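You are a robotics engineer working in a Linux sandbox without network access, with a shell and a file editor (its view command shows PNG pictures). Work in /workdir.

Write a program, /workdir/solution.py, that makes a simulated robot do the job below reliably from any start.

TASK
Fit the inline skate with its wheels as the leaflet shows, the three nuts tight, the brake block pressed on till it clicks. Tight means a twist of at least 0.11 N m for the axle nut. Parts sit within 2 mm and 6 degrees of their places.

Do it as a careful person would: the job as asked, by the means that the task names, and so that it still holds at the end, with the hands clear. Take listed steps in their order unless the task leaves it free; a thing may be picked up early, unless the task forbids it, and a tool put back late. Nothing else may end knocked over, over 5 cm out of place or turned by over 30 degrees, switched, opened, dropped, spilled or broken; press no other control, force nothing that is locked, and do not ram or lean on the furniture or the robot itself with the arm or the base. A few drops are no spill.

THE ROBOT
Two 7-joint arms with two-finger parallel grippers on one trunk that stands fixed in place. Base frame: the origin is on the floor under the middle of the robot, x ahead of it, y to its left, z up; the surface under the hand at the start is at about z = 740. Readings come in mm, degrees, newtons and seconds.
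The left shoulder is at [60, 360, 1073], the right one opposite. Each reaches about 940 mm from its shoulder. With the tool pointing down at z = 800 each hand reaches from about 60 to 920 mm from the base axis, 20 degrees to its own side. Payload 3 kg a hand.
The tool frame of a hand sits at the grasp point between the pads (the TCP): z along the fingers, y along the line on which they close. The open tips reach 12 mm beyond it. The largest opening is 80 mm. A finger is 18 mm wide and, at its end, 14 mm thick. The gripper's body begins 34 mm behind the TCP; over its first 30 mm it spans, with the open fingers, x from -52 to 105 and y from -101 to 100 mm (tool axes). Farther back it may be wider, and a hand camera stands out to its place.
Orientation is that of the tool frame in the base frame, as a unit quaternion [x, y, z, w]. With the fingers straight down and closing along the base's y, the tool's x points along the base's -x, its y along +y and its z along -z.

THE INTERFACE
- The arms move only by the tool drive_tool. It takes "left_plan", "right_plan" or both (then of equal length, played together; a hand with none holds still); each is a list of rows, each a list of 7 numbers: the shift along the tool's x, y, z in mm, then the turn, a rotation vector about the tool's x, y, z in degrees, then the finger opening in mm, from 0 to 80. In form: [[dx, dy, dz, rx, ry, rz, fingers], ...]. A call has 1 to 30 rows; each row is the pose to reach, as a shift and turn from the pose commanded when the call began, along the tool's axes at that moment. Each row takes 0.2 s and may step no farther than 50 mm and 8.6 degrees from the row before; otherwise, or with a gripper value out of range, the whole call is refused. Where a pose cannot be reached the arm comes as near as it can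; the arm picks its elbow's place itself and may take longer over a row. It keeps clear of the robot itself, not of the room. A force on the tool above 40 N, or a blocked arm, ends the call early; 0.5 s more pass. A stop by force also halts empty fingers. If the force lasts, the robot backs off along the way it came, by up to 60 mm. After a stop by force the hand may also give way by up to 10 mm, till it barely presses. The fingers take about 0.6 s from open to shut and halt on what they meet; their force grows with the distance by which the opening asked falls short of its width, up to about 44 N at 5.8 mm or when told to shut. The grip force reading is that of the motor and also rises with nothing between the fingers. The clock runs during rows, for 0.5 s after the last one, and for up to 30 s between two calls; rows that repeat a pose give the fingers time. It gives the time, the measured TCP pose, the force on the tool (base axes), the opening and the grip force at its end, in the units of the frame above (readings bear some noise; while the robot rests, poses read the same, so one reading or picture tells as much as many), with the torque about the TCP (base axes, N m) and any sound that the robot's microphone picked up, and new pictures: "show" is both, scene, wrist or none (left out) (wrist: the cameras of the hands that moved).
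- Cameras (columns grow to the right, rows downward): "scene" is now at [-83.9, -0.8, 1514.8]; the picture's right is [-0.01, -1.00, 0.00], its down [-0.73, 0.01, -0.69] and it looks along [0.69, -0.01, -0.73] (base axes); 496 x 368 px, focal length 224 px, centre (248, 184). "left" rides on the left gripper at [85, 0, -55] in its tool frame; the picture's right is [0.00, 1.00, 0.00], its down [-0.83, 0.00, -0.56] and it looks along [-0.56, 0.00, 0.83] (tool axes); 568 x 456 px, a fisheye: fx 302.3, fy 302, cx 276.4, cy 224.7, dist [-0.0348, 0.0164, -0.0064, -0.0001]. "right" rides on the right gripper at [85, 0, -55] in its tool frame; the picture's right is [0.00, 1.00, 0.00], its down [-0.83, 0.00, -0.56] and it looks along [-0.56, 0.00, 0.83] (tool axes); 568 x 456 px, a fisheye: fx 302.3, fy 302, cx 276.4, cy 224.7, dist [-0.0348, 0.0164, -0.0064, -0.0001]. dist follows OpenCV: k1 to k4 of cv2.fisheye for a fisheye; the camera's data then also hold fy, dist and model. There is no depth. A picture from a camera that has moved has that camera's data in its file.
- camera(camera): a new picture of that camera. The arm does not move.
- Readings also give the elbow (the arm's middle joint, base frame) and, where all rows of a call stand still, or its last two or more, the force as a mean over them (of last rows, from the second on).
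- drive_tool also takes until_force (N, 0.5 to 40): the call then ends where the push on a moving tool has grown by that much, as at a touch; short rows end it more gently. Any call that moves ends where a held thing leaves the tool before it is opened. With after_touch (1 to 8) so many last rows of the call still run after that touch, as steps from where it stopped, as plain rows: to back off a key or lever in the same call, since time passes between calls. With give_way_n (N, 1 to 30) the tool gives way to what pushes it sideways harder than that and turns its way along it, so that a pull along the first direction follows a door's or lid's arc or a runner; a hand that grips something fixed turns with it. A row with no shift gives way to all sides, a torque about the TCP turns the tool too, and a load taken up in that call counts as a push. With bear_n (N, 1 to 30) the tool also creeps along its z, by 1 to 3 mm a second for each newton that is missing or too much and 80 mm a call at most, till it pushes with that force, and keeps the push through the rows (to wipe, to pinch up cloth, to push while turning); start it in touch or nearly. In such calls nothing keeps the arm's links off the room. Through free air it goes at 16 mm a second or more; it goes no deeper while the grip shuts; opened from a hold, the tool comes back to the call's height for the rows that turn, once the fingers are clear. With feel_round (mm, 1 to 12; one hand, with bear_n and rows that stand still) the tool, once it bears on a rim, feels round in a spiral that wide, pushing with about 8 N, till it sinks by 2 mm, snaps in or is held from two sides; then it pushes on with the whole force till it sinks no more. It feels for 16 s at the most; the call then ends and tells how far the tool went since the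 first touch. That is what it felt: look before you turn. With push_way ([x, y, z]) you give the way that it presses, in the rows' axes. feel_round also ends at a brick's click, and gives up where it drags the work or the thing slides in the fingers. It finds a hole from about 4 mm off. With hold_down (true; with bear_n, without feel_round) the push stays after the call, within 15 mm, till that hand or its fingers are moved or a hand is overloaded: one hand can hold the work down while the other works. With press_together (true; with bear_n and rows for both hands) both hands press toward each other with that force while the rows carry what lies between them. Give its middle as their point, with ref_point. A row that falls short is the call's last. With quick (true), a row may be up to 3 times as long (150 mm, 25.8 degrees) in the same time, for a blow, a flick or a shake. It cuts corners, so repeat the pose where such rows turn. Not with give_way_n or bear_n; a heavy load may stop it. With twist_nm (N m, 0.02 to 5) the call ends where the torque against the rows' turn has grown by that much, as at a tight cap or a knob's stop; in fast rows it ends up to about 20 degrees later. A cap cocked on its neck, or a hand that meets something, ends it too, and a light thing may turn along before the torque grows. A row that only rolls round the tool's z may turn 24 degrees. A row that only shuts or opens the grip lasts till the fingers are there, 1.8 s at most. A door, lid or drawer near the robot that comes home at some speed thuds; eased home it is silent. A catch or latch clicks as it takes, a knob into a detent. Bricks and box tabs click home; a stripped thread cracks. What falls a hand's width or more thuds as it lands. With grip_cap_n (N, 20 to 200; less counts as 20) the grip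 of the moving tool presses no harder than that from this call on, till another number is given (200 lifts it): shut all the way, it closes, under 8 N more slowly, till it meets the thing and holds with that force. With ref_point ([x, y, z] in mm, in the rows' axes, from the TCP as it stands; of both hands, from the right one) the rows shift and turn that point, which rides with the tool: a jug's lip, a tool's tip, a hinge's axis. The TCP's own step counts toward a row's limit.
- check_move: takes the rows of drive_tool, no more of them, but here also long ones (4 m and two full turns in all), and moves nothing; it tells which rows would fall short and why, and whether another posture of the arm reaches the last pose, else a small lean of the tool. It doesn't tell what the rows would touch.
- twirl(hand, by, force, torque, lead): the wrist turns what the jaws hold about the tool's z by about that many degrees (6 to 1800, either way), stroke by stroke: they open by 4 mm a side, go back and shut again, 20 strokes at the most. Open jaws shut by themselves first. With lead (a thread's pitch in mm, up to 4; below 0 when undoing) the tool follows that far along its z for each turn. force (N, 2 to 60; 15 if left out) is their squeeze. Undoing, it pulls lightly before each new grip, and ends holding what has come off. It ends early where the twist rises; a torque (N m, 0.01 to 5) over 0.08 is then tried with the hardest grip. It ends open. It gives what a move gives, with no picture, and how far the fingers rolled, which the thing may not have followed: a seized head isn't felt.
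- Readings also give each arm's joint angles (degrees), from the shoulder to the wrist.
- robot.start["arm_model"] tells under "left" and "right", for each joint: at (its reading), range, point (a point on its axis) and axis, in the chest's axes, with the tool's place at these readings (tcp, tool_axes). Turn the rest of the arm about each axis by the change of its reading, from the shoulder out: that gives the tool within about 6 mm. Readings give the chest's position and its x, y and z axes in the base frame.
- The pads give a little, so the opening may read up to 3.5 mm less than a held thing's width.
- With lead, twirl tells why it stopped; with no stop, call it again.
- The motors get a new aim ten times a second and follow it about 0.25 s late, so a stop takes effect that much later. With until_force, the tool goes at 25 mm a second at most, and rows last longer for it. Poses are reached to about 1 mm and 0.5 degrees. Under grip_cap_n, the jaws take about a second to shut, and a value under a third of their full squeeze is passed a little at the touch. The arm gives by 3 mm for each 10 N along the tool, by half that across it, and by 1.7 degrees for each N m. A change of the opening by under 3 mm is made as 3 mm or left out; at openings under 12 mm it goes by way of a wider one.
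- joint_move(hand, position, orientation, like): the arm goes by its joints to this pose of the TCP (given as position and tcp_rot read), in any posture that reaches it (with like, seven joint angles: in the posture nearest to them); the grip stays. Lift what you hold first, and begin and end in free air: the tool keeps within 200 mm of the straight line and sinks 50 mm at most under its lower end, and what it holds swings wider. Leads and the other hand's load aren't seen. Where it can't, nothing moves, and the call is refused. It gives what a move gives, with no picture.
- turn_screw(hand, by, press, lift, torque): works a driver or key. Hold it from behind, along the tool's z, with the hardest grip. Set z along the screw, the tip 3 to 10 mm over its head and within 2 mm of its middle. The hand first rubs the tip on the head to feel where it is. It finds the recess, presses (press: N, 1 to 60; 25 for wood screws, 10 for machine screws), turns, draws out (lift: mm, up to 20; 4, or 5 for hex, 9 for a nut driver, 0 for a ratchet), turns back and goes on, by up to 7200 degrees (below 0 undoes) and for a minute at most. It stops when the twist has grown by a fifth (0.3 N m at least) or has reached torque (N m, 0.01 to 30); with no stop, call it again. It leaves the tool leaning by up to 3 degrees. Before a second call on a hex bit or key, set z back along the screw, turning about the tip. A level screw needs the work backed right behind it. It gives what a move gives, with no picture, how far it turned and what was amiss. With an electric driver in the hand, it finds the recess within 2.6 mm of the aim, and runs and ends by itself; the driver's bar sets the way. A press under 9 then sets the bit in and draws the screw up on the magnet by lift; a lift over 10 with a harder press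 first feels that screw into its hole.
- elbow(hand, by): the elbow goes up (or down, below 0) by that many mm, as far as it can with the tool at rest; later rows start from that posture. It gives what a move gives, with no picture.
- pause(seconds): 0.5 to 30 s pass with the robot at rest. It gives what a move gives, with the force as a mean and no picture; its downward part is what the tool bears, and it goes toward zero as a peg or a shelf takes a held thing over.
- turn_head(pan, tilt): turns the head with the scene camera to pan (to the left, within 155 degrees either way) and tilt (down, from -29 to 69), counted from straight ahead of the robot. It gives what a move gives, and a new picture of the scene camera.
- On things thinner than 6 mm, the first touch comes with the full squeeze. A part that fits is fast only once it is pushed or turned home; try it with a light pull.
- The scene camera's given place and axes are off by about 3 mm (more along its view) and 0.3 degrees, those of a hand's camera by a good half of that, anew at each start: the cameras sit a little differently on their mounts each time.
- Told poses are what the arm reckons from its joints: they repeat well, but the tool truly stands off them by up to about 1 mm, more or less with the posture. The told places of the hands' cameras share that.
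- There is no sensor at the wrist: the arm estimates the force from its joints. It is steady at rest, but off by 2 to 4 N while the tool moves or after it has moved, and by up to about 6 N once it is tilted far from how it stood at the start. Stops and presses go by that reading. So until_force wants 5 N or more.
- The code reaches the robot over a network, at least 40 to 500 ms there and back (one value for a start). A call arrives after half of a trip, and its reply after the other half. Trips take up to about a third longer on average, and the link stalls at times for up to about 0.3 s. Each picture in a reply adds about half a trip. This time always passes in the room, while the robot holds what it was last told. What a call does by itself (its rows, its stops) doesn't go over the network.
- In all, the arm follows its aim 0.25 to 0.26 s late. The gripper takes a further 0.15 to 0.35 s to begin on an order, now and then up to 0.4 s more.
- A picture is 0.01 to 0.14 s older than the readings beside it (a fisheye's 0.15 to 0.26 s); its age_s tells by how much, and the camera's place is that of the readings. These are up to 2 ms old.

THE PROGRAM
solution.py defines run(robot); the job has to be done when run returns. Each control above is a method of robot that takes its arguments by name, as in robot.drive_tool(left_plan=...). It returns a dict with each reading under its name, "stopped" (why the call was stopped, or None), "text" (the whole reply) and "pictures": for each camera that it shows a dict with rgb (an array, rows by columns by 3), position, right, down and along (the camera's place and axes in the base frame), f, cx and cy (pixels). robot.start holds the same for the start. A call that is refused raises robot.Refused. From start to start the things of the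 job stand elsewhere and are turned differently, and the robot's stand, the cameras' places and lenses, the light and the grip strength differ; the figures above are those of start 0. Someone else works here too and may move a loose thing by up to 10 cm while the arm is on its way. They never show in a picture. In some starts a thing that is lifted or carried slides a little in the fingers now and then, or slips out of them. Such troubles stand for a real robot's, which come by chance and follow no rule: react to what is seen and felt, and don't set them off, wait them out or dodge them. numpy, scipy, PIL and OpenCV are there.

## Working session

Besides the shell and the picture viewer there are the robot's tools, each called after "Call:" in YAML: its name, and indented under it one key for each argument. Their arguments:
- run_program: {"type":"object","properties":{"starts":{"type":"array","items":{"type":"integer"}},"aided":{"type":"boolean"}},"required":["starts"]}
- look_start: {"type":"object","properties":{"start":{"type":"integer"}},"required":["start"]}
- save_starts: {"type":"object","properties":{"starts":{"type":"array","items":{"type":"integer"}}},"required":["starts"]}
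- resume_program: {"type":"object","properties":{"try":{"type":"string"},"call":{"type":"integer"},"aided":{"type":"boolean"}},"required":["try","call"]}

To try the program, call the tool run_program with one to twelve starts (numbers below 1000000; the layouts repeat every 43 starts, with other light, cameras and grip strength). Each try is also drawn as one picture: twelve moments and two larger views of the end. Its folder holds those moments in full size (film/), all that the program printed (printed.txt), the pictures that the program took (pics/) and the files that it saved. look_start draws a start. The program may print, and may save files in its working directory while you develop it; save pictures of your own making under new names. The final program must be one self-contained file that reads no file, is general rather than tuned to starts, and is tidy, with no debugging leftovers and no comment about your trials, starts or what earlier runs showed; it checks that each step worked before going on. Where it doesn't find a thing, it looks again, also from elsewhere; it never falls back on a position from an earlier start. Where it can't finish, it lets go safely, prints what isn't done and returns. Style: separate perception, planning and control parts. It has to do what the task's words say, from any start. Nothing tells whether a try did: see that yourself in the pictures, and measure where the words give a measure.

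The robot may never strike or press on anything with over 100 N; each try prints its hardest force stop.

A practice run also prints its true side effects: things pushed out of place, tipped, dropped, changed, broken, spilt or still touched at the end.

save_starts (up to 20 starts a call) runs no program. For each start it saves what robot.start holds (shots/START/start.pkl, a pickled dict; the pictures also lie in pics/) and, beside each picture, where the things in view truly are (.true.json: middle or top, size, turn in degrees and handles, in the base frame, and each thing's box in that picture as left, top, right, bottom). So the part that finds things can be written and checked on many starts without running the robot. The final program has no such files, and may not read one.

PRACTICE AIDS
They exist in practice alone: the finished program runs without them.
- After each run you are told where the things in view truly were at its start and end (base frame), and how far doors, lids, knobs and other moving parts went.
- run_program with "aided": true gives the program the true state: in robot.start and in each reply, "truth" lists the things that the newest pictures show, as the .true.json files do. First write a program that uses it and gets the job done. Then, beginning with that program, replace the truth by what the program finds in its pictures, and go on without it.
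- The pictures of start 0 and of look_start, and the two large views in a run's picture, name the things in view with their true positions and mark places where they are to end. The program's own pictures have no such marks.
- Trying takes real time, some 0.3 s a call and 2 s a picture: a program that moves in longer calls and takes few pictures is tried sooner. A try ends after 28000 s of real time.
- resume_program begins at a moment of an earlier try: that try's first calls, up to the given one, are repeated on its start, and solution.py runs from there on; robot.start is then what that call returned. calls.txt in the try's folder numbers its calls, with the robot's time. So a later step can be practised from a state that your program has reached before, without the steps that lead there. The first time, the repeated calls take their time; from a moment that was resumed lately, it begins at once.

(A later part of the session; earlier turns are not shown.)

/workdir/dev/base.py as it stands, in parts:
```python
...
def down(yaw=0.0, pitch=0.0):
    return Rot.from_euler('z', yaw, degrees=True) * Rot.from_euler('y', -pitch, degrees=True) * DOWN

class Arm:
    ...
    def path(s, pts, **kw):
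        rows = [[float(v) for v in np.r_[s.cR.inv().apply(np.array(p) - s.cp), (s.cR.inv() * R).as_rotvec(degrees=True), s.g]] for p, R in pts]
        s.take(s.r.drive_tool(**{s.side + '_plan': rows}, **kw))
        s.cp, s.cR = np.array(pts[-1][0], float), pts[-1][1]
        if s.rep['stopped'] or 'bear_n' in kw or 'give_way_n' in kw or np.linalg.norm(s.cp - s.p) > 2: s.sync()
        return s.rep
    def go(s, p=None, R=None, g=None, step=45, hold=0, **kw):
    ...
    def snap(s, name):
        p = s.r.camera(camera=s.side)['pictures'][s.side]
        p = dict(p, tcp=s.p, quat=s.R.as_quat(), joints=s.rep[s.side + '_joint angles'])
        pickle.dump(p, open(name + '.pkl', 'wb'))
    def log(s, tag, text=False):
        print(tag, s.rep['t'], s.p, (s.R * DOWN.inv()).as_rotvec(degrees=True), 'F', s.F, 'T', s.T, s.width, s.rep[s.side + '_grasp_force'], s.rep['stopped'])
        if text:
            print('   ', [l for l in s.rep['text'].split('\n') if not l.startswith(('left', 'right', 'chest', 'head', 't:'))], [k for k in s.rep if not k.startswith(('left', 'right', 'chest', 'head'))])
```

View /tmp/m.png

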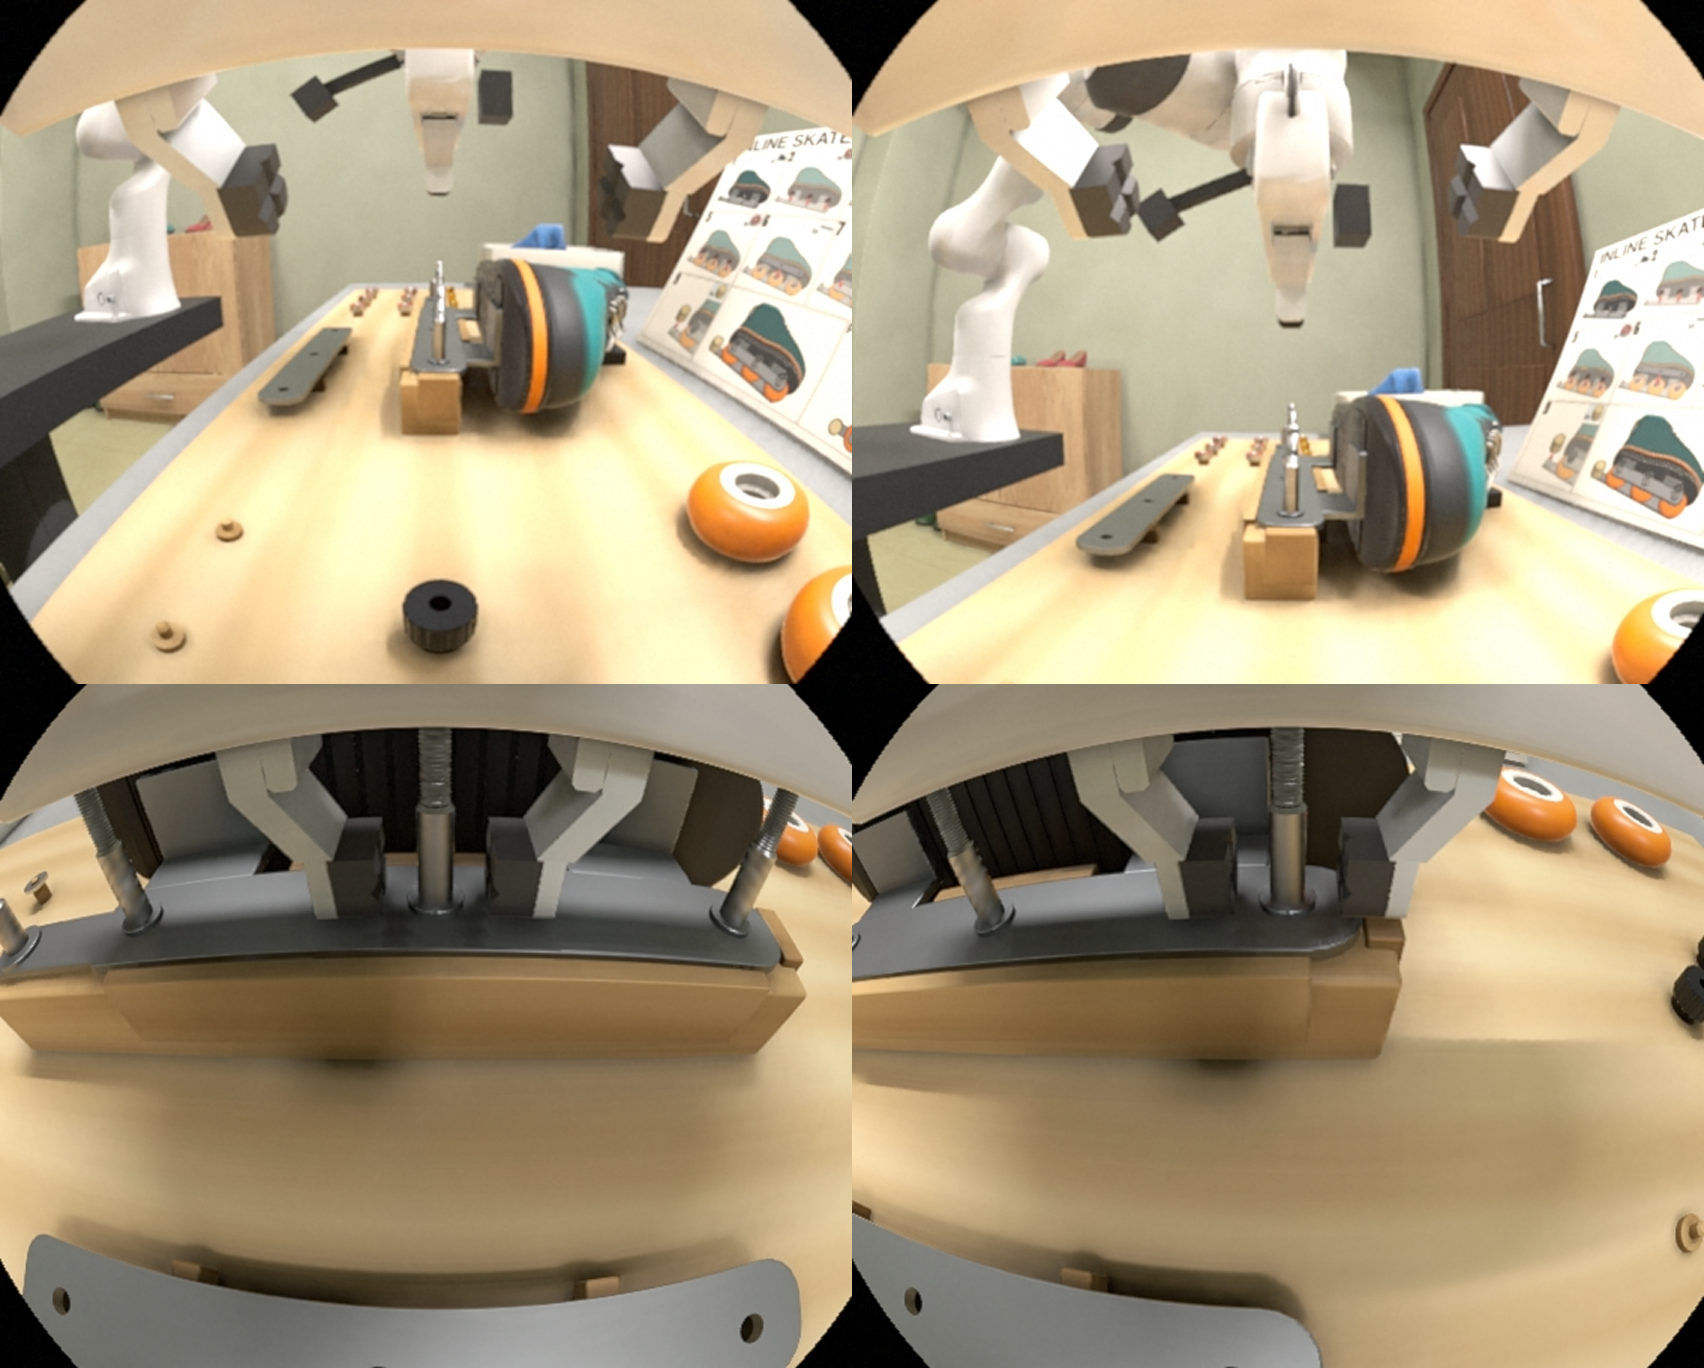

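```bash
cd /workdir; cat >> dev/base.py <<'EOF'

def truth(rep, name):
    return [(t['centre'], t['tilt']) for t in rep.get('truth', []) if t['name'] == name]
def fine(a, p, R=None, tol=0.3):
    p = np.array(p, float)
    a.go(p, R, hold=1)
    for i in range(4):
        e = p - a.p
        if np.linalg.norm(e[:2]) < tol: break
        t = a.cp + np.r_[e[:2], 0] * 0.8
        a.path([(t + [2.5, 2.5, 0], a.cR), (t, a.cR), (t, a.cR)])
def pick(a, p, w, R=None, up=860):
    p = np.array(p, float); R = down() if R is None else R
    a.go([*p[:2], max(a.cp[2], 800)], R, g=min(80, w + 14))
    fine(a, p + [0, 0, 16])
    a.go(a.cp - [0, 0, 16], step=10, hold=1); a.log('pregrip')
    a.go(g=0, hold=1); a.log('grip')
    a.go(a.cp + [0, 0, 12], step=6)
    a.go([*p[:2], up]); a.log('lifted')
EOF
cat dev/base.py > solution.py; cat >> solution.py <<'EOF'

def run(robot):
    L, R = Arm(robot, 'left'), Arm(robot, 'right')
    R.go([560, -380, 1000], down())
    for k, y in enumerate((0, -80, 80)):
        pick(L, [495, 225 + 65 * k, 772.3], 22)
        L.go([595, y, 860]); fine(L, [595, y, 849]); L.snap(f'hold{k}')
        L.go(L.cp - [0, 0, 28], step=5, until_force=6); L.log('touch')
        for i in range(3):
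            L.go(hold=9, bear_n=28); L.log('bear', 1)
        L.snap(f'in{k}')
        L.go(g=32, hold=1); L.log('open')
        L.go([595, y, 860]); L.snap(f'after{k}')
    for k, y in enumerate((0, -80, 80)):
        pick(L, [615, 225 + 65 * k, 773.3], 13)
        L.go([595, y, 860]); fine(L, [595, y, 850]); L.snap(f'shold{k}')
        L.go(L.cp - [0, 0, 42], step=5, until_force=6); L.log('touch')
        L.go(hold=9, bear_n=12); L.log('bear', 1)
        L.snap(f'sin{k}')
        L.go(g=24, hold=1); L.log('open')
        L.go([595, y, 860]); L.snap(f'safter{k}')
    L.go([520, 300, 950])
    k, y, w = 0, 0, (725, -290)
    pick(R, [*w, 769], 60)
    R.go([595, y, 865]); fine(R, [595, y, 855]); R.snap(f'whold{k}')
    R.go(R.cp - [0, 0, 50], step=5, until_force=6); R.log('touch')
    R.snap(f'wtouch{k}')
    for f in (10, 20, 28):
        R.go(hold=6, bear_n=f); R.log('bear', 1)
    R.snap(f'win{k}')
    R.go(g=66, hold=1); R.log('open')
    R.go([595, y, 870]); R.snap(f'wafter{k}')
EOF
```

```text
(no output)
```

Call:
run_program:
  starts: [0]
  aided: true

```text
start 0: the program ran to its end; ended at 201 s after 146 calls; force stops 0; side effects: none; picture: runs/012_start0/film.png
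truly, at the start (base frame, mm): wheel bearing middle [495.0, 225.0, 763.0], turned -90.0 degrees; wheel bearing middle [555.0, 225.0, 763.0], turned -90.0 degrees; bearing spacer middle [615.0, 225.0, 765.0], turned -90.0 degrees; skate wheel middle [726.0, -209.0, 764.0], turned 179.0 degrees; axle washer middle [675.0, 225.0, 765.0], turned -90.0 degrees; wheel bearing middle [495.0, 290.0, 763.0], turned -90.0 degrees; wheel bearing middle [555.0, 290.0, 763.0], turned -90.0 degrees; bearing spacer middle [615.0, 290.0, 765.0], turned -90.0 degrees; skate wheel middle [725.0, -290.0, 764.0], turned -90.0 degrees; axle washer middle [675.0, 290.0, 765.0], turned -90.0 degrees; wheel bearing middle [495.0, 355.0, 763.0], turned -90.0 degrees; wheel bearing middle [555.0, 355.0, 763.0], turned -90.0 degrees; bearing spacer middle [615.0, 355.0, 765.0], turned -90.0 degrees; skate wheel middle [610.0, -358.0, 764.0], turned -125.0 degrees; axle washer middle [675.0, 355.0, 765.0], turned -90.0 degrees; frame plate middle [495.0, 10.0, 764.0], turned -90.0 degrees
truly, at the end (base frame, mm): wheel bearing middle [596.0, 0.0, 794.0], turned -90.0 degrees; wheel bearing middle [555.0, 225.0, 763.0], turned -90.0 degrees; bearing spacer middle [596.0, 0.0, 803.0], turned -90.0 degrees; skate wheel middle [726.0, -209.0, 764.0], turned 180.0 degrees; axle washer middle [675.0, 225.0, 765.0], turned -90.0 degrees; wheel bearing middle [596.0, -80.0, 794.0], turned -90.0 degrees; wheel bearing middle [555.0, 290.0, 763.0], turned -90.0 degrees; bearing spacer middle [596.0, -80.0, 803.0], turned -90.0 degrees; skate wheel middle [596.0, 1.0, 802.0], turned -90.0 degrees; axle washer middle [675.0, 290.0, 765.0], turned -90.0 degrees; wheel bearing middle [596.0, 80.0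, 794.0], turned -90.0 degrees; wheel bearing middle [555.0, 355.0, 763.0], turned -90.0 degrees; bearing spacer middle [596.0, 80.0, 803.0], turned -90.0 degrees; skate wheel middle [610.0, -358.0, 764.0], turned -125.0 degrees; axle washer middle [675.0, 355.0, 765.0], turned -90.0 degrees; frame plate middle [495.0, 10.0, 764.0], turned -90.0 degrees
94.9 -80.3 810.2] [ 0.11 -0.11  0.  ] F [1.3 0.6 3. ] T [-0.08  0.   -0.05] 11.8 44.2 stopped in row 9 (left hand): the force on the tool changed by as much as was asked; the commanded pose now lies on the row's line, as far along as the tool got
bear 141.8 [595.2 -80.6 810.1] [ 0.   -0.11  0.  ] F [-2.   3.5 12.2] T [-0.03  0.07 -0.06] 11.8 43.9 None
    [] ['stopped', 'text', 't', 'truth', 'pictures']
open 143.9 [595.1 -80.4 810.1] [ 0.11 -0.11  0.  ] F [1.7 0.6 2.3] T [-0.08  0.05 -0.06] 24.1 0.1 None
pregrip 150.2 [615.4 354.8 774.4] [ 0.11 -0.11  0.  ] F [ 0.2 -0.2  1. ] T [ 0.02 -0.11  0.06] 27.0 0.0 None
grip 151.6 [615.5 354.8 774.4] [ 0.11 -0.11  0.  ] F [0.4 0.  1. ] T [ 0.01 -0.1   0.05] 11.8 43.8 None
lifted 153.6 [615.1 355.3 861. ] [0.11 0.   0.  ] F [1.6 0.8 1.7] T [-0.16  0.1  -0.1 ] 11.8 44.1 None
touch 164.4 [594.9  79.8 812. ] [ 0.11 -0.11  0.  ] F [0.6 0.1 2.7] T [-0.19 -0.13  0.06] 11.8 43.8 stopped in row 9 (left hand): the force on the tool changed by as much as was asked; the commanded pose now lies on the row's line, as far along as the tool got
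bear 167.0 [595.4  79.5 812. ] [ 0.   -0.34  0.  ] F [-0.8  2.4 12.9] T [-0.2  -0.08  0.08] 11.8 44.4 None
    [] ['stopped', 'text', 't', 'truth', 'pictures']
open 169.1 [595.3  79.6 811.9] [ 0.11 -0.11  0.  ] F [ 0.9 -0.1  2.1] T [-0.15 -0.1   0.01] 24.1 0.0 None
pregrip 181.8 [ 725.  -290.3  769.1] [0. 0. 0.] F [-0.1 -0.6  1. ] T [0.14 0.14 0.  ] 74.0 0.0 None
grip 183.7 [ 725.1 -290.2  769.1] [0. 0. 0.] F [-0.2 -0.6  1. ] T [0.14 0.14 0.  ] 58.5 43.4 None
lifted 185.7 [ 725.3 -290.3  860.3] [0.   0.11 0.  ] F [ 0.3 -0.1 -0.3] T [ 0.07  0.08 -0.16] 58.5 43.8 None
touch 191.8 [595.1   0.4 813.2] [0. 0. 0.] F [-0.9 -0.5  0.1] T [ 0.09 -0.14  0.03] 58.5 43.9 stopped in row 10 (right hand): the force on the tool changed by as much as was asked; the commanded pose now lies on the row's line, as far along as the tool got
bear 194.1 [595.3   0.4 807.8] [0.11 0.   0.11] F [-2.5 -0.6  7.5] T [-0.1   0.17  0.09] 58.5 43.6 None
    [] ['stopped', 'text', 't', 'truth', 'pictures']
bear 196.1 [595.6   0.6 807.7] [ 0.11 -0.23  0.  ] F [-6.5 -3.3 19.3] T [-0.21  0.17  0.04] 58.5 43.8 None
    [] ['stopped', 'text', 't', 'truth', 'pictures']
bear 198.1 [596.2   0.8 807.5] [ 0.23 -0.34  0.  ] F [-7.3 -3.6 26.2] T [-0.18  0.22 -0.02] 58.5 43.9 None
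    [] ['stopped', 'text', 't', 'truth', 'pictures']
open 200.0 [596.9   0.5 807.7] [ 0.11 -0.34  0.  ] F [-1.3  1.   1. ] T [ 0.04 -0.09 -0.03] 65.5 0.1 None
```

```bash
cd /workdir; cat > dev/last.sh <<'EOF'
#!/bin/bash
cat $(ls -d /workdir/runs/*/ | tail -1)printed.txt | sed -e 's/stopped in row \([0-9]*\) ([a-z]* hand): the force on the tool changed by as much as was asked.*/FORCE@\1/' -e "s/\['stopped', 'text'.*//" | grep -v '^ *\[\] *$'
EOF
chmod +x dev/last.sh; dev/last.sh
```

```text
pregrip 6.8 [494.9 225.1 772. ] [0.11 0.   0.  ] F [2.2 0.4 1. ] T [-0.12  0.27  0.05] 35.9 0.1 None
grip 8.2 [494.9 225.1 772.1] [0.11 0.   0.  ] F [2.1 0.4 1. ] T [-0.12  0.26  0.05] 20.7 44.4 None
lifted 10.3 [495.7 225.5 860. ] [0.11 0.11 0.  ] F [1.8 1.4 1.3] T [-0.16 -0.02 -0.1 ] 20.7 43.8 None
touch 17.8 [595.3  -0.3 824.2] [0.11 0.   0.  ] F [1.  0.  1.6] T [-0.04 -0.14  0.  ] 20.7 44.3 FORCE@6
bear 20.4 [596.   -0.7 814.5] [-0.11 -0.34  0.  ] F [-5.3  3.9 24.1] T [ 0.03 -0.07  0.1 ] 20.7 44.4 None
bear 23.1 [595.8  -0.8 803.3] [-0.11 -0.34  0.  ] F [-4.2  5.2 23.6] T [-0.05 -0.02  0.11] 20.7 43.8 None
bear 25.7 [596.3  -1.  800.5] [ 0.   -0.34  0.  ] F [-5.5  6.2 28.3] T [-0.03  0.03  0.11] 20.7 43.8 None
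open 28.2 [595.9  -0.8 800.6] [ 0.   -0.23  0.  ] F [1.1 0.2 0.6] T [-0.09 -0.06  0.11] 31.8 0.0 None
pregrip 36.7 [495.  290.1 773.2] [ 0.23  0.11 -0.11] F [1.  0.9 1.2] T [-0.18  0.09  0.03] 35.9 0.1 None
grip 38.1 [495.  290.1 773.3] [ 0.23  0.11 -0.11] F [1.1 1.1 1.2] T [-0.2   0.09  0.03] 20.7 44.0 None
lifted 40.2 [494.8 290.9 860.4] [ 0.23  0.23 -0.11] F [1.6 1.1 1.4] T [-0.13  0.   -0.19] 20.7 44.0 None
touch 49.6 [595.4 -80.3 825.2] [0.   0.23 0.  ] F [ 1.3 -0.5  0.7] T [-0.14  0.   -0.06] 20.7 43.7 FORCE@6
bear 52.3 [595.8 -80.9 811.8] [-0.23 -0.11  0.  ] F [-4.4  3.4 22.4] T [0.07 0.05 0.11] 20.7 44.1 None
bear 54.9 [595.9 -80.9 803.2] [-0.23 -0.23  0.  ] F [-6.3  6.  27. ] T [0.04 0.07 0.  ] 20.7 44.2 None
bear 57.5 [596.  -81.  803.2] [-0.23 -0.23  0.  ] F [-7.6  7.  29.2] T [0.04 0.05 0.  ] 20.7 44.5 None
open 60.0 [596.  -80.9 803.2] [-0.23 -0.23  0.  ] F [ 0.9 -0.2  2. ] T [-0.05 -0.02 -0.01] 31.8 0.0 None
pregrip 67.5 [495.5 355.  772.1] [0.23 0.11 0.  ] F [ 2.  -0.9  2. ] T [0.05 0.16 0.  ] 35.5 0.1 None
grip 68.9 [495.5 355.  772.1] [0.23 0.11 0.  ] F [ 1.9 -0.9  2. ] T [0.05 0.15 0.  ] 20.7 43.8 None
lifted 71.0 [494.9 355.3 859.4] [0.23 0.11 0.  ] F [ 1.3 -0.2  1.6] T [-0.04 -0.13  0.07] 20.7 44.2 None
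touch 80.0 [595.3  79.3 824.3] [0.34 0.11 0.  ] F [ 2.4 -0.2  0.6] T [-0.1  -0.01  0.05] 20.7 43.9 FORCE@6
bear 82.6 [596.   79.1 802.8] [ 0.11 -0.23  0.  ] F [-5.4  1.5 21.8] T [-0.03  0.    0.01] 20.7 43.4 None
bear 85.2 [596.3  79.  802.6] [ 0.   -0.34  0.  ] F [-5.6  2.4 28. ] T [-0.04  0.   -0.02] 20.7 43.7 None
bear 87.8 [596.4  79.  802.6] [ 0.   -0.34 -0.11] F [-5.3  2.3 27.9] T [-0.04 -0.03 -0.02] 20.7 44.5 None
open 90.0 [597.1  79.  801.9] [ 0.   -0.34 -0.11] F [1.8 0.1 2.5] T [-0.09  0.06 -0.05] 31.8 0.1 None
pregrip 100.0 [614.9 225.1 774. ] [ 0.11 -0.23  0.  ] F [ 1.9 -1.   2.2] T [0.01 0.05 0.05] 26.6 0.0 None
grip 101.5 [614.9 225.1 774. ] [ 0.11 -0.23  0.  ] F [ 2.  -0.8  2.1] T [0.   0.07 0.05] 11.8 44.1 None
lifted 103.6 [613.6 224.8 859.7] [ 0.11 -0.11  0.  ] F [2.1 0.  1.3] T [-0.03  0.06 -0.05] 11.8 44.2 None
touch 110.4 [595.5  -0.2 811.6] [ 0.11 -0.23  0.  ] F [ 0.6 -0.4  2.4] T [-0.1   0.    0.07] 11.8 44.5 FORCE@9
bear 113.1 [595.6  -0.4 811.5] [ 0.   -0.34  0.  ] F [-0.3  1.6 11.8] T [-0.08  0.09  0.06] 11.8 43.7 None
open 115.1 [595.5  -0.4 811.5] [ 0.11 -0.23  0.  ] F [0.8 0.  2.5] T [-0.17  0.04  0.06] 24.1 0.1 None
pregrip 125.7 [614.6 289.3 772.5] [ 0.11 -0.11  0.  ] F [ 1.  -0.8  1.3] T [ 0.02 -0.06  0.01] 27.0 0.0 None
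grip 127.1 [614.6 289.3 772.5] [ 0.11 -0.11  0.  ] F [ 1.  -0.8  1.3] T [ 0.02 -0.06  0.01] 11.8 44.1 None
lifted 129.1 [614.9 290.5 859.2] [ 0.11 -0.11  0.  ] F [2.9 0.5 0.8] T [-0.25  0.09 -0.13] 11.8 43.8 None
touch 139.2 [594.9 -80.3 810.2] [ 0.11 -0.11  0.  ] F [1.3 0.6 3. ] T [-0.08  0.   -0.05] 11.8 44.2 FORCE@9
bear 141.8 [595.2 -80.6 810.1] [ 0.   -0.11  0.  ] F [-2.   3.5 12.2] T [-0.03  0.07 -0.06] 11.8 43.9 None
open 143.9 [595.1 -80.4 810.1] [ 0.11 -0.11  0.  ] F [1.7 0.6 2.3] T [-0.08  0.05 -0.06] 24.1 0.1 None
pregrip 150.2 [615.4 354.8 774.4] [ 0.11 -0.11  0.  ] F [ 0.2 -0.2  1. ] T [ 0.02 -0.11  0.06] 27.0 0.0 None
grip 151.6 [615.5 354.8 774.4] [ 0.11 -0.11  0.  ] F [0.4 0.  1. ] T [ 0.01 -0.1   0.05] 11.8 43.8 None
lifted 153.6 [615.1 355.3 861. ] [0.11 0.   0.  ] F [1.6 0.8 1.7] T [-0.16  0.1  -0.1 ] 11.8 44.1 None
touch 164.4 [594.9  79.8 812. ] [ 0.11 -0.11  0.  ] F [0.6 0.1 2.7] T [-0.19 -0.13  0.06] 11.8 43.8 FORCE@9
bear 167.0 [595.4  79.5 812. ] [ 0.   -0.34  0.  ] F [-0.8  2.4 12.9] T [-0.2  -0.08  0.08] 11.8 44.4 None
open 169.1 [595.3  79.6 811.9] [ 0.11 -0.11  0.  ] F [ 0.9 -0.1  2.1] T [-0.15 -0.1   0.01] 24.1 0.0 None
pregrip 181.8 [ 725.  -290.3  769.1] [0. 0. 0.] F [-0.1 -0.6  1. ] T [0.14 0.14 0.  ] 74.0 0.0 None
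grip 183.7 [ 725.1 -290.2  769.1] [0. 0. 0.] F [-0.2 -0.6  1. ] T [0.14 0.14 0.  ] 58.5 43.4 None
lifted 185.7 [ 725.3 -290.3  860.3] [0.   0.11 0.  ] F [ 0.3 -0.1 -0.3] T [ 0.07  0.08 -0.16] 58.5 43.8 None
touch 191.8 [595.1   0.4 813.2] [0. 0. 0.] F [-0.9 -0.5  0.1] T [ 0.09 -0.14  0.03] 58.5 43.9 FORCE@10
bear 194.1 [595.3   0.4 807.8] [0.11 0.   0.11] F [-2.5 -0.6  7.5] T [-0.1   0.17  0.09] 58.5 43.6 None
bear 196.1 [595.6   0.6 807.7] [ 0.11 -0.23  0.  ] F [-6.5 -3.3 19.3] T [-0.21  0.17  0.04] 58.5 43.8 None
bear 198.1 [596.2   0.8 807.5] [ 0.23 -0.34  0.  ] F [-7.3 -3.6 26.2] T [-0.18  0.22 -0.02] 58.5 43.9 None
open 200.0 [596.9   0.5 807.7] [ 0.11 -0.34  0.  ] F [-1.3  1.   1. ] T [ 0.04 -0.09 -0.03] 65.5 0.1 None
```

```bash
cd /workdir; ls; ls dev runs; cat dev/base.py; cat dev/cam.py; cat dev/last.sh
```

```text
dev
pics
runs
shots
solution.py
start0
dev:
ba0.py
base.py
cam.py
fit0.py
g0.py
last.sh

runs:
002_start1
003_start0
005_start0
006_start0
007_start0
008_start0
009_start0
010_start0
011_start0
012_start0
import numpy as np, cv2, pickle
from scipy.spatial.transform import Rotation as Rot
np.set_printoptions(suppress=True, precision=2, linewidth=200)

DOWN = Rot.from_quat([0, 1, 0, 0])
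def down(yaw=0.0, pitch=0.0):
    return Rot.from_euler('z', yaw, degrees=True) * Rot.from_euler('y', -pitch, degrees=True) * DOWN

class Arm:
    def __init__(s, robot, side, g=None):
        s.r, s.side = robot, side
        s.take(robot.start); s.sync()
        s.g = g if g is not None else (0 if robot.start[side + '_grasp_force'] > 10 else s.width)
    def sync(s): s.cp, s.cR = s.p.copy(), s.R
    def take(s, rep):
        s.rep = rep
        s.p = np.array(rep[s.side + '_position'], float)
        s.R = Rot.from_quat(rep[s.side + '_tcp_rot'])
        s.width = rep[s.side + '_grip_width']
        s.F = np.array(rep[s.side + '_ft_force'])
        s.T = np.array(rep[s.side + '_torque'])
    def path(s, pts, **kw):
        rows = [[float(v) for v in np.r_[s.cR.inv().apply(np.array(p) - s.cp), (s.cR.inv() * R).as_rotvec(degrees=True), s.g]] for p, R in pts]
        s.take(s.r.drive_tool(**{s.side + '_plan': rows}, **kw))
        s.cp, s.cR = np.array(pts[-1][0], float), pts[-1][1]
        if s.rep['stopped'] or 'bear_n' in kw or 'give_way_n' in kw or np.linalg.norm(s.cp - s.p) > 2: s.sync()
        return s.rep
    def go(s, p=None, R=None, g=None, step=45, hold=0, **kw):
        R = s.cR if R is None else R
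        p = s.cp if p is None else np.array(p, float)
        s.g = s.g if g is None else g
        rv = (R * s.cR.inv()).as_rotvec(degrees=True)
        n = int(max(1, np.ceil(np.linalg.norm(p - s.cp) / step), np.ceil(np.linalg.norm(rv) / 8)))
        pts = [(s.cp + (p - s.cp) * k / n, Rot.from_rotvec(rv * k / n, degrees=True) * s.cR) for k in range(1, n + 1)]
        pts += pts[-1:] * hold
        for i in range(0, len(pts), 30):
            rep = s.path(pts[i:i + 30], **kw)
            if rep['stopped']: break
        return rep
    def snap(s, name):
        p = s.r.camera(camera=s.side)['pictures'][s.side]
        p = dict(p, tcp=s.p, quat=s.R.as_quat(), joints=s.rep[s.side + '_joint angles'])
        pickle.dump(p, open(name + '.pkl', 'wb'))
    def log(s, tag, text=False):
        print(tag, s.rep['t'], s.p, (s.R * DOWN.inv()).as_rotvec(degrees=True), 'F', s.F, 'T', s.T, s.width, s.rep[s.side + '_grasp_force'], s.rep['stopped'])
        if text:
            print('   ', [l for l in s.rep['text'].split('\n') if not l.startswith(('left', 'right', 'chest', 'head', 't:'))], [k for k in s.rep if not k.startswith(('left', 'right', 'chest', 'head'))])

def truth(rep, name):
    return [(t['centre'], t['tilt']) for t in rep.get('truth', []) if t['name'] == name]
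def fine(a, p, R=None, tol=0.3):
    p = np.array(p, float)
    a.go(p, R, hold=1)
    for i in range(4):
        e = p - a.p
        if np.linalg.norm(e[:2]) < tol: break
        t = a.cp + np.r_[e[:2], 0] * 0.8
        a.path([(t + [2.5, 2.5, 0], a.cR), (t, a.cR), (t, a.cR)])
def pick(a, p, w, R=None, up=860):
    p = np.array(p, float); R = down() if R is None else R
    a.go([*p[:2], max(a.cp[2], 800)], R, g=min(80, w + 14))
    fine(a, p + [0, 0, 16])
    a.go(a.cp - [0, 0, 16], step=10, hold=1); a.log('pregrip')
    a.go(g=0, hold=1); a.log('grip')
    a.go(a.cp + [0, 0, 12], step=6)
    a.go([*p[:2], up]); a.log('lifted')
import numpy as np, cv2, pickle, json
from PIL import Image
def load(path):
    if path.endswith('.pkl'): return pickle.load(open(path,'rb'))
    d=json.load(open(path.replace('.png','.json')))
    d={k:(np.array(v) if isinstance(v,list) else v) for k,v in d.items()}
    d['rgb']=np.array(Image.open(path).convert('RGB'))
    return d
def axes(p):
    M=np.array([p['right'],p['down'],p['along']],float)
    U,_,V=np.linalg.svd(M); return U@V
def project(p,X):
    X=np.asarray(X,float); c=(X-p['position'])@axes(p).T
    if p.get('model')=='fisheye':
        r=np.hypot(c[...,0],c[...,1]); th=np.arctan2(r,c[...,2]); k=p['dist']; t2=th*th
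        td=th*(1+t2*(k[0]+t2*(k[1]+t2*(k[2]+t2*k[3])))); s=td/np.maximum(r,1e-9)
    else: s=1/c[...,2]
    return np.stack([p['cx']+p['f']*c[...,0]*s,p['cy']+p.get('fy',p['f'])*c[...,1]*s],-1)
def ray(p,uv):
    uv=np.asarray(uv,float); x=(uv[...,0]-p['cx'])/p['f']; y=(uv[...,1]-p['cy'])/p.get('fy',p['f'])
    if p.get('model')=='fisheye':
        td=np.hypot(x,y); th=td.copy(); k=p['dist']
        for _ in range(12):
            t2=th*th; th=td/(1+t2*(k[0]+t2*(k[1]+t2*(k[2]+t2*k[3]))))
        s=np.sin(th)/np.maximum(td,1e-9); c=np.stack([x*s,y*s,np.cos(th)],-1)
    else:
        c=np.stack([x,y,np.ones_like(x)],-1); c/=np.linalg.norm(c,axis=-1,keepdims=True)
    return c@axes(p)
def hit(p,uv,z):
    d=ray(p,uv); t=(z-p['position'][2])/d[...,2]
    return p['position']+d*t[...,None]
def patch(p,o,u,v,nu,nv,interp=cv2.INTER_CUBIC):
    j,i=np.meshgrid(np.arange(nu),np.arange(nv))
    X=np.array(o,float)+j[...,None]*np.array(u,float)+i[...,None]*np.array(v,float)
    uv=project(p,X).astype(np.float32)
    return cv2.remap(p['rgb'],uv[...,0],uv[...,1],interp)
def top(p,x0,x1,y0,y1,z,s=2.0,grid=0):
    # x up, y left
    im=patch(p,[x1,y1,z],[0,-1/s,0],[-1/s,0,0],int((y1-y0)*s),int((x1-x0)*s)).copy()
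    if grid:
        for x in range(int(np.ceil(x0/grid))*grid,int(x1),grid):
            r=min(int((x1-x)*s),im.shape[0]-1); im[r,::4]=(0,255,0); cv2.putText(im,str(x),(0,r),0,0.4,(255,0,255),1)
        for y in range(int(np.ceil(y0/grid))*grid,int(y1)+1,grid):
            c=int((y1-y)*s)
            if c<im.shape[1]: im[::4,c]=(0,255,0); cv2.putText(im,str(y),(c,10),0,0.4,(255,0,255),1)
    return im
def side(p,x,y0,y1,z0,z1,s=6.0,grid=0):
    im=patch(p,[x,y1,z1],[0,-1/s,0],[0,0,-1/s],int((y1-y0)*s),int((z1-z0)*s)).copy()
    if grid:
        for z in range(int(np.ceil(z0/grid))*grid,int(z1),grid):
            r=int((z1-z)*s)
            if r<im.shape[0]: im[r,::4]=(0,255,0); cv2.putText(im,str(z),(0,r),0,0.4,(255,0,255),1)
        for y in range(int(np.ceil(y0/grid))*grid,int(y1)+1,grid):
            c=int((y1-y)*s)
            if c<im.shape[1]: im[::4,c]=(0,255,0); cv2.putText(im,str(y),(c,10),0,0.4,(255,0,255),1)
    return im
def tri(obs):
    A=np.zeros((3,3)); b=np.zeros(3)
    for p,uv in obs:
        d=ray(p,np.array(uv,float)); P=np.eye(3)-np.outer(d,d); A+=P; b+=P@p['position']
    return np.linalg.solve(A,b)
def save(ims,path='/tmp/m.png',cols=None):
    if not isinstance(ims,list): ims=[ims]
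    cols=cols or len(ims); h=max(i.shape[0] for i in ims); w=max(i.shape[1] for i in ims)
    rows=(len(ims)+cols-1)//cols; W=np.zeros((rows*h,cols*w,3),np.uint8)
    for k,i in enumerate(ims):
        if i.ndim==2: i=np.dstack([i]*3)
        W[k//cols*h:k//cols*h+i.shape[0],k%cols*w:k%cols*w+i.shape[1]]=np.clip(i,0,255)
    Image.fromarray(W).save(path)
def zoom(path,s=3,b=(140,410,250,440)):
    return cv2.resize(load(path)['rgb'][b[2]:b[3],b[0]:b[1]][::-1,::-1],None,fx=s,fy=s,interpolation=cv2.INTER_CUBIC)
def gam(im,g=0.6): return (255*(im/255.)**g).astype(np.uint8)
#!/bin/bash
cat $(ls -d /workdir/runs/*/ | tail -1)printed.txt | sed -e 's/stopped in row \([0-9]*\) ([a-z]* hand): the force on the tool changed by as much as was asked.*/FORCE@\1/' -e "s/\['stopped', 'text'.*//" | grep -v '^ *\[\] *$'
```

```bash
cd /workdir; cat solution.py | sed -n '95,260p'; cat dev/fit0.py; cat dev/g0.py; ls runs/012_start0; tail -20 runs/012_start0/calls.txt
```

```text
        R.go(hold=6, bear_n=f); R.log('bear', 1)
    R.snap(f'win{k}')
    R.go(g=66, hold=1); R.log('open')
    R.go([595, y, 870]); R.snap(f'wafter{k}')
from cam import *
from scipy.spatial.transform import Rotation as Rot
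from scipy.optimize import least_squares
from scipy import ndimage as ndi
np.set_printoptions(suppress=True,precision=3,linewidth=200)
def chan(p,kind):
    f=p['rgb'].astype(np.float32)
    if kind=='red': return (f[...,0]-f[...,1])/(f[...,0]+30)*255
    if kind=='gray': return f.mean(2)
def ringfit(p,c,rings,kind,search=3.5):
    """rings: (radius, sign of the outward derivative)"""
    I=chan(p,kind); c=np.array(c,float)
    a=np.linspace(0,2*np.pi,48,endpoint=False); u=np.stack([np.cos(a),np.sin(a),0*a],1)
    def samp(X):
        uv=project(p,X); return ndi.map_coordinates(I,[uv[...,1],uv[...,0]],order=1,mode='nearest')
    g=np.arange(-search,search+.01,0.25); D=np.stack(np.meshgrid(g,g,[0]),-1).reshape(-1,3)
    sc=sum(s*(samp(c+D[:,None]+u*(r+.5))-samp(c+D[:,None]+u*(r-.5))).mean(1) for r,s in rings)
    c=c+D[np.argmax(sc)]; best=sc.max()
    t=np.arange(-1.5,1.51,0.05); rad=[r for r,s in rings]
    for it in range(2):
        A=[];b=[]
        for k,(r,s) in enumerate(rings):
            pr=samp(c+u[:,None]*(rad[k]+t)[None,:,None]); d=s*ndi.gaussian_filter1d(pr,6,axis=1,order=1,mode='nearest')
            j=d.argmax(1); ok=(j>0)&(j<len(t)-1)
            for i in np.where(ok)[0]:
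                y0,y1,y2=d[i,j[i]-1:j[i]+2]; o=t[j[i]]+0.05*0.5*(y0-y2)/(y0-2*y1+y2-1e-9)
                A.append([u[i,0],u[i,1]]+[float(k==m) for m in range(len(rings))]); b.append(o)
        A=np.array(A);b=np.array(b)
        if len(b)<20: return None
        w=np.ones(len(b))
        for _ in range(6):
            x=np.linalg.lstsq(A*w[:,None],b*w,rcond=None)[0]; e=b-A@x; w=1/np.sqrt(1+(e/0.12)**2)
        c[:2]+=x[:2]; rad=list(np.array(rad)+x[2:])
    return c,np.array(rad),np.median(abs(e)),best
NOM=np.array([[0,1,0],[-0.8272,0,-0.5619],[-0.5619,0,0.8272]]); NOMP=np.array([85,0,-54.45])
def retold(p,x=np.zeros(6)):
    T=Rot.from_quat(p['quat']).as_matrix()
    A=(T@Rot.from_rotvec(x[3:6],degrees=True).as_matrix()@NOM.T).T
    return dict(p,position=p['tcp']+T@(NOMP+x[:3]),right=A[0],down=A[1],along=A[2])
def visible(p,X):
    uv=project(p,X); return 20<uv[0]<548 and 12<uv[1]<290 and np.hypot(uv[0]-276,uv[1]-225)<290
if __name__=='__main__':
  d='../runs/005_start0/'
  F={f'h{k}':([495,10+80*k,766],[(3.4,1)],'gray') for k in (-1,0,1)}
  F.update({f'b{i}{j}':([495+60*i,225+65*j,767],[(6.3,1),(9.5,-1)],'red') for i in (0,1) for j in (0,1,2)})
  for side,names in (('l',[f'l{i}' for i in range(18)]+[f'b{i}' for i in range(6)]),('r',[f'r{i}' for i in range(18)])):
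    obs=[];P={}
    for n in names:
        p=P[n]=load(d+n+'.pkl'); q=retold(p)
        for f,(c,r,k) in F.items():
            if not visible(q,c) or np.linalg.norm(q['position']-c)>230: continue
            o=ringfit(q,c,r,k)
            if o is None or o[2]>0.15 or o[3]<10: continue
            print(n,f,o[0]-c,o[1],round(o[2],3),round(o[3]))
            obs.append((n,f,project(q,o[0])))
    pickle.dump(obs,open(f'/tmp/obs{side}.pkl','wb'))
from fit0 import *
d='../runs/005_start0/'
X={'l':np.array([-2.67,-0.45,-0.9,0,-0.07,-0.07]),'r':np.array([0.2,1.0,-3.1,0,0,-0.08])}
def P(n): return retold(load(d+n+'.pkl'),X['l' if n[0] in 'lb' else 'r'])
after0.pkl
after1.pkl
after2.pkl
calls.txt
film
film.png
hold0.pkl
hold1.pkl
hold2.pkl
in0.pkl
in1.pkl
in2.pkl
pics
printed.txt
safter0.pkl
safter1.pkl
safter2.pkl
shold0.pkl
shold1.pkl
shold2.pkl
sin0.pkl
sin1.pkl
sin2.pkl
solution.py
wafter0.pkl
whold0.pkl
win0.pkl
wtouch0.pkl
127 176.8 s drive_tool
128 178.1 s drive_tool
129 179.3 s drive_tool
130 180.5 s drive_tool
131 181.8 s drive_tool
132 183.7 s drive_tool
133 184.7 s drive_tool
134 185.7 s drive_tool
135 187.9 s drive_tool
136 189.0 s drive_tool
137 189.1 s camera
138 191.8 s drive_tool
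139 191.9 s camera
140 194.1 s drive_tool
141 196.1 s drive_tool
142 198.1 s drive_tool
143 198.2 s camera
144 200.0 s drive_tool
145 201.0 s drive_tool
146 201.1 s camera
```

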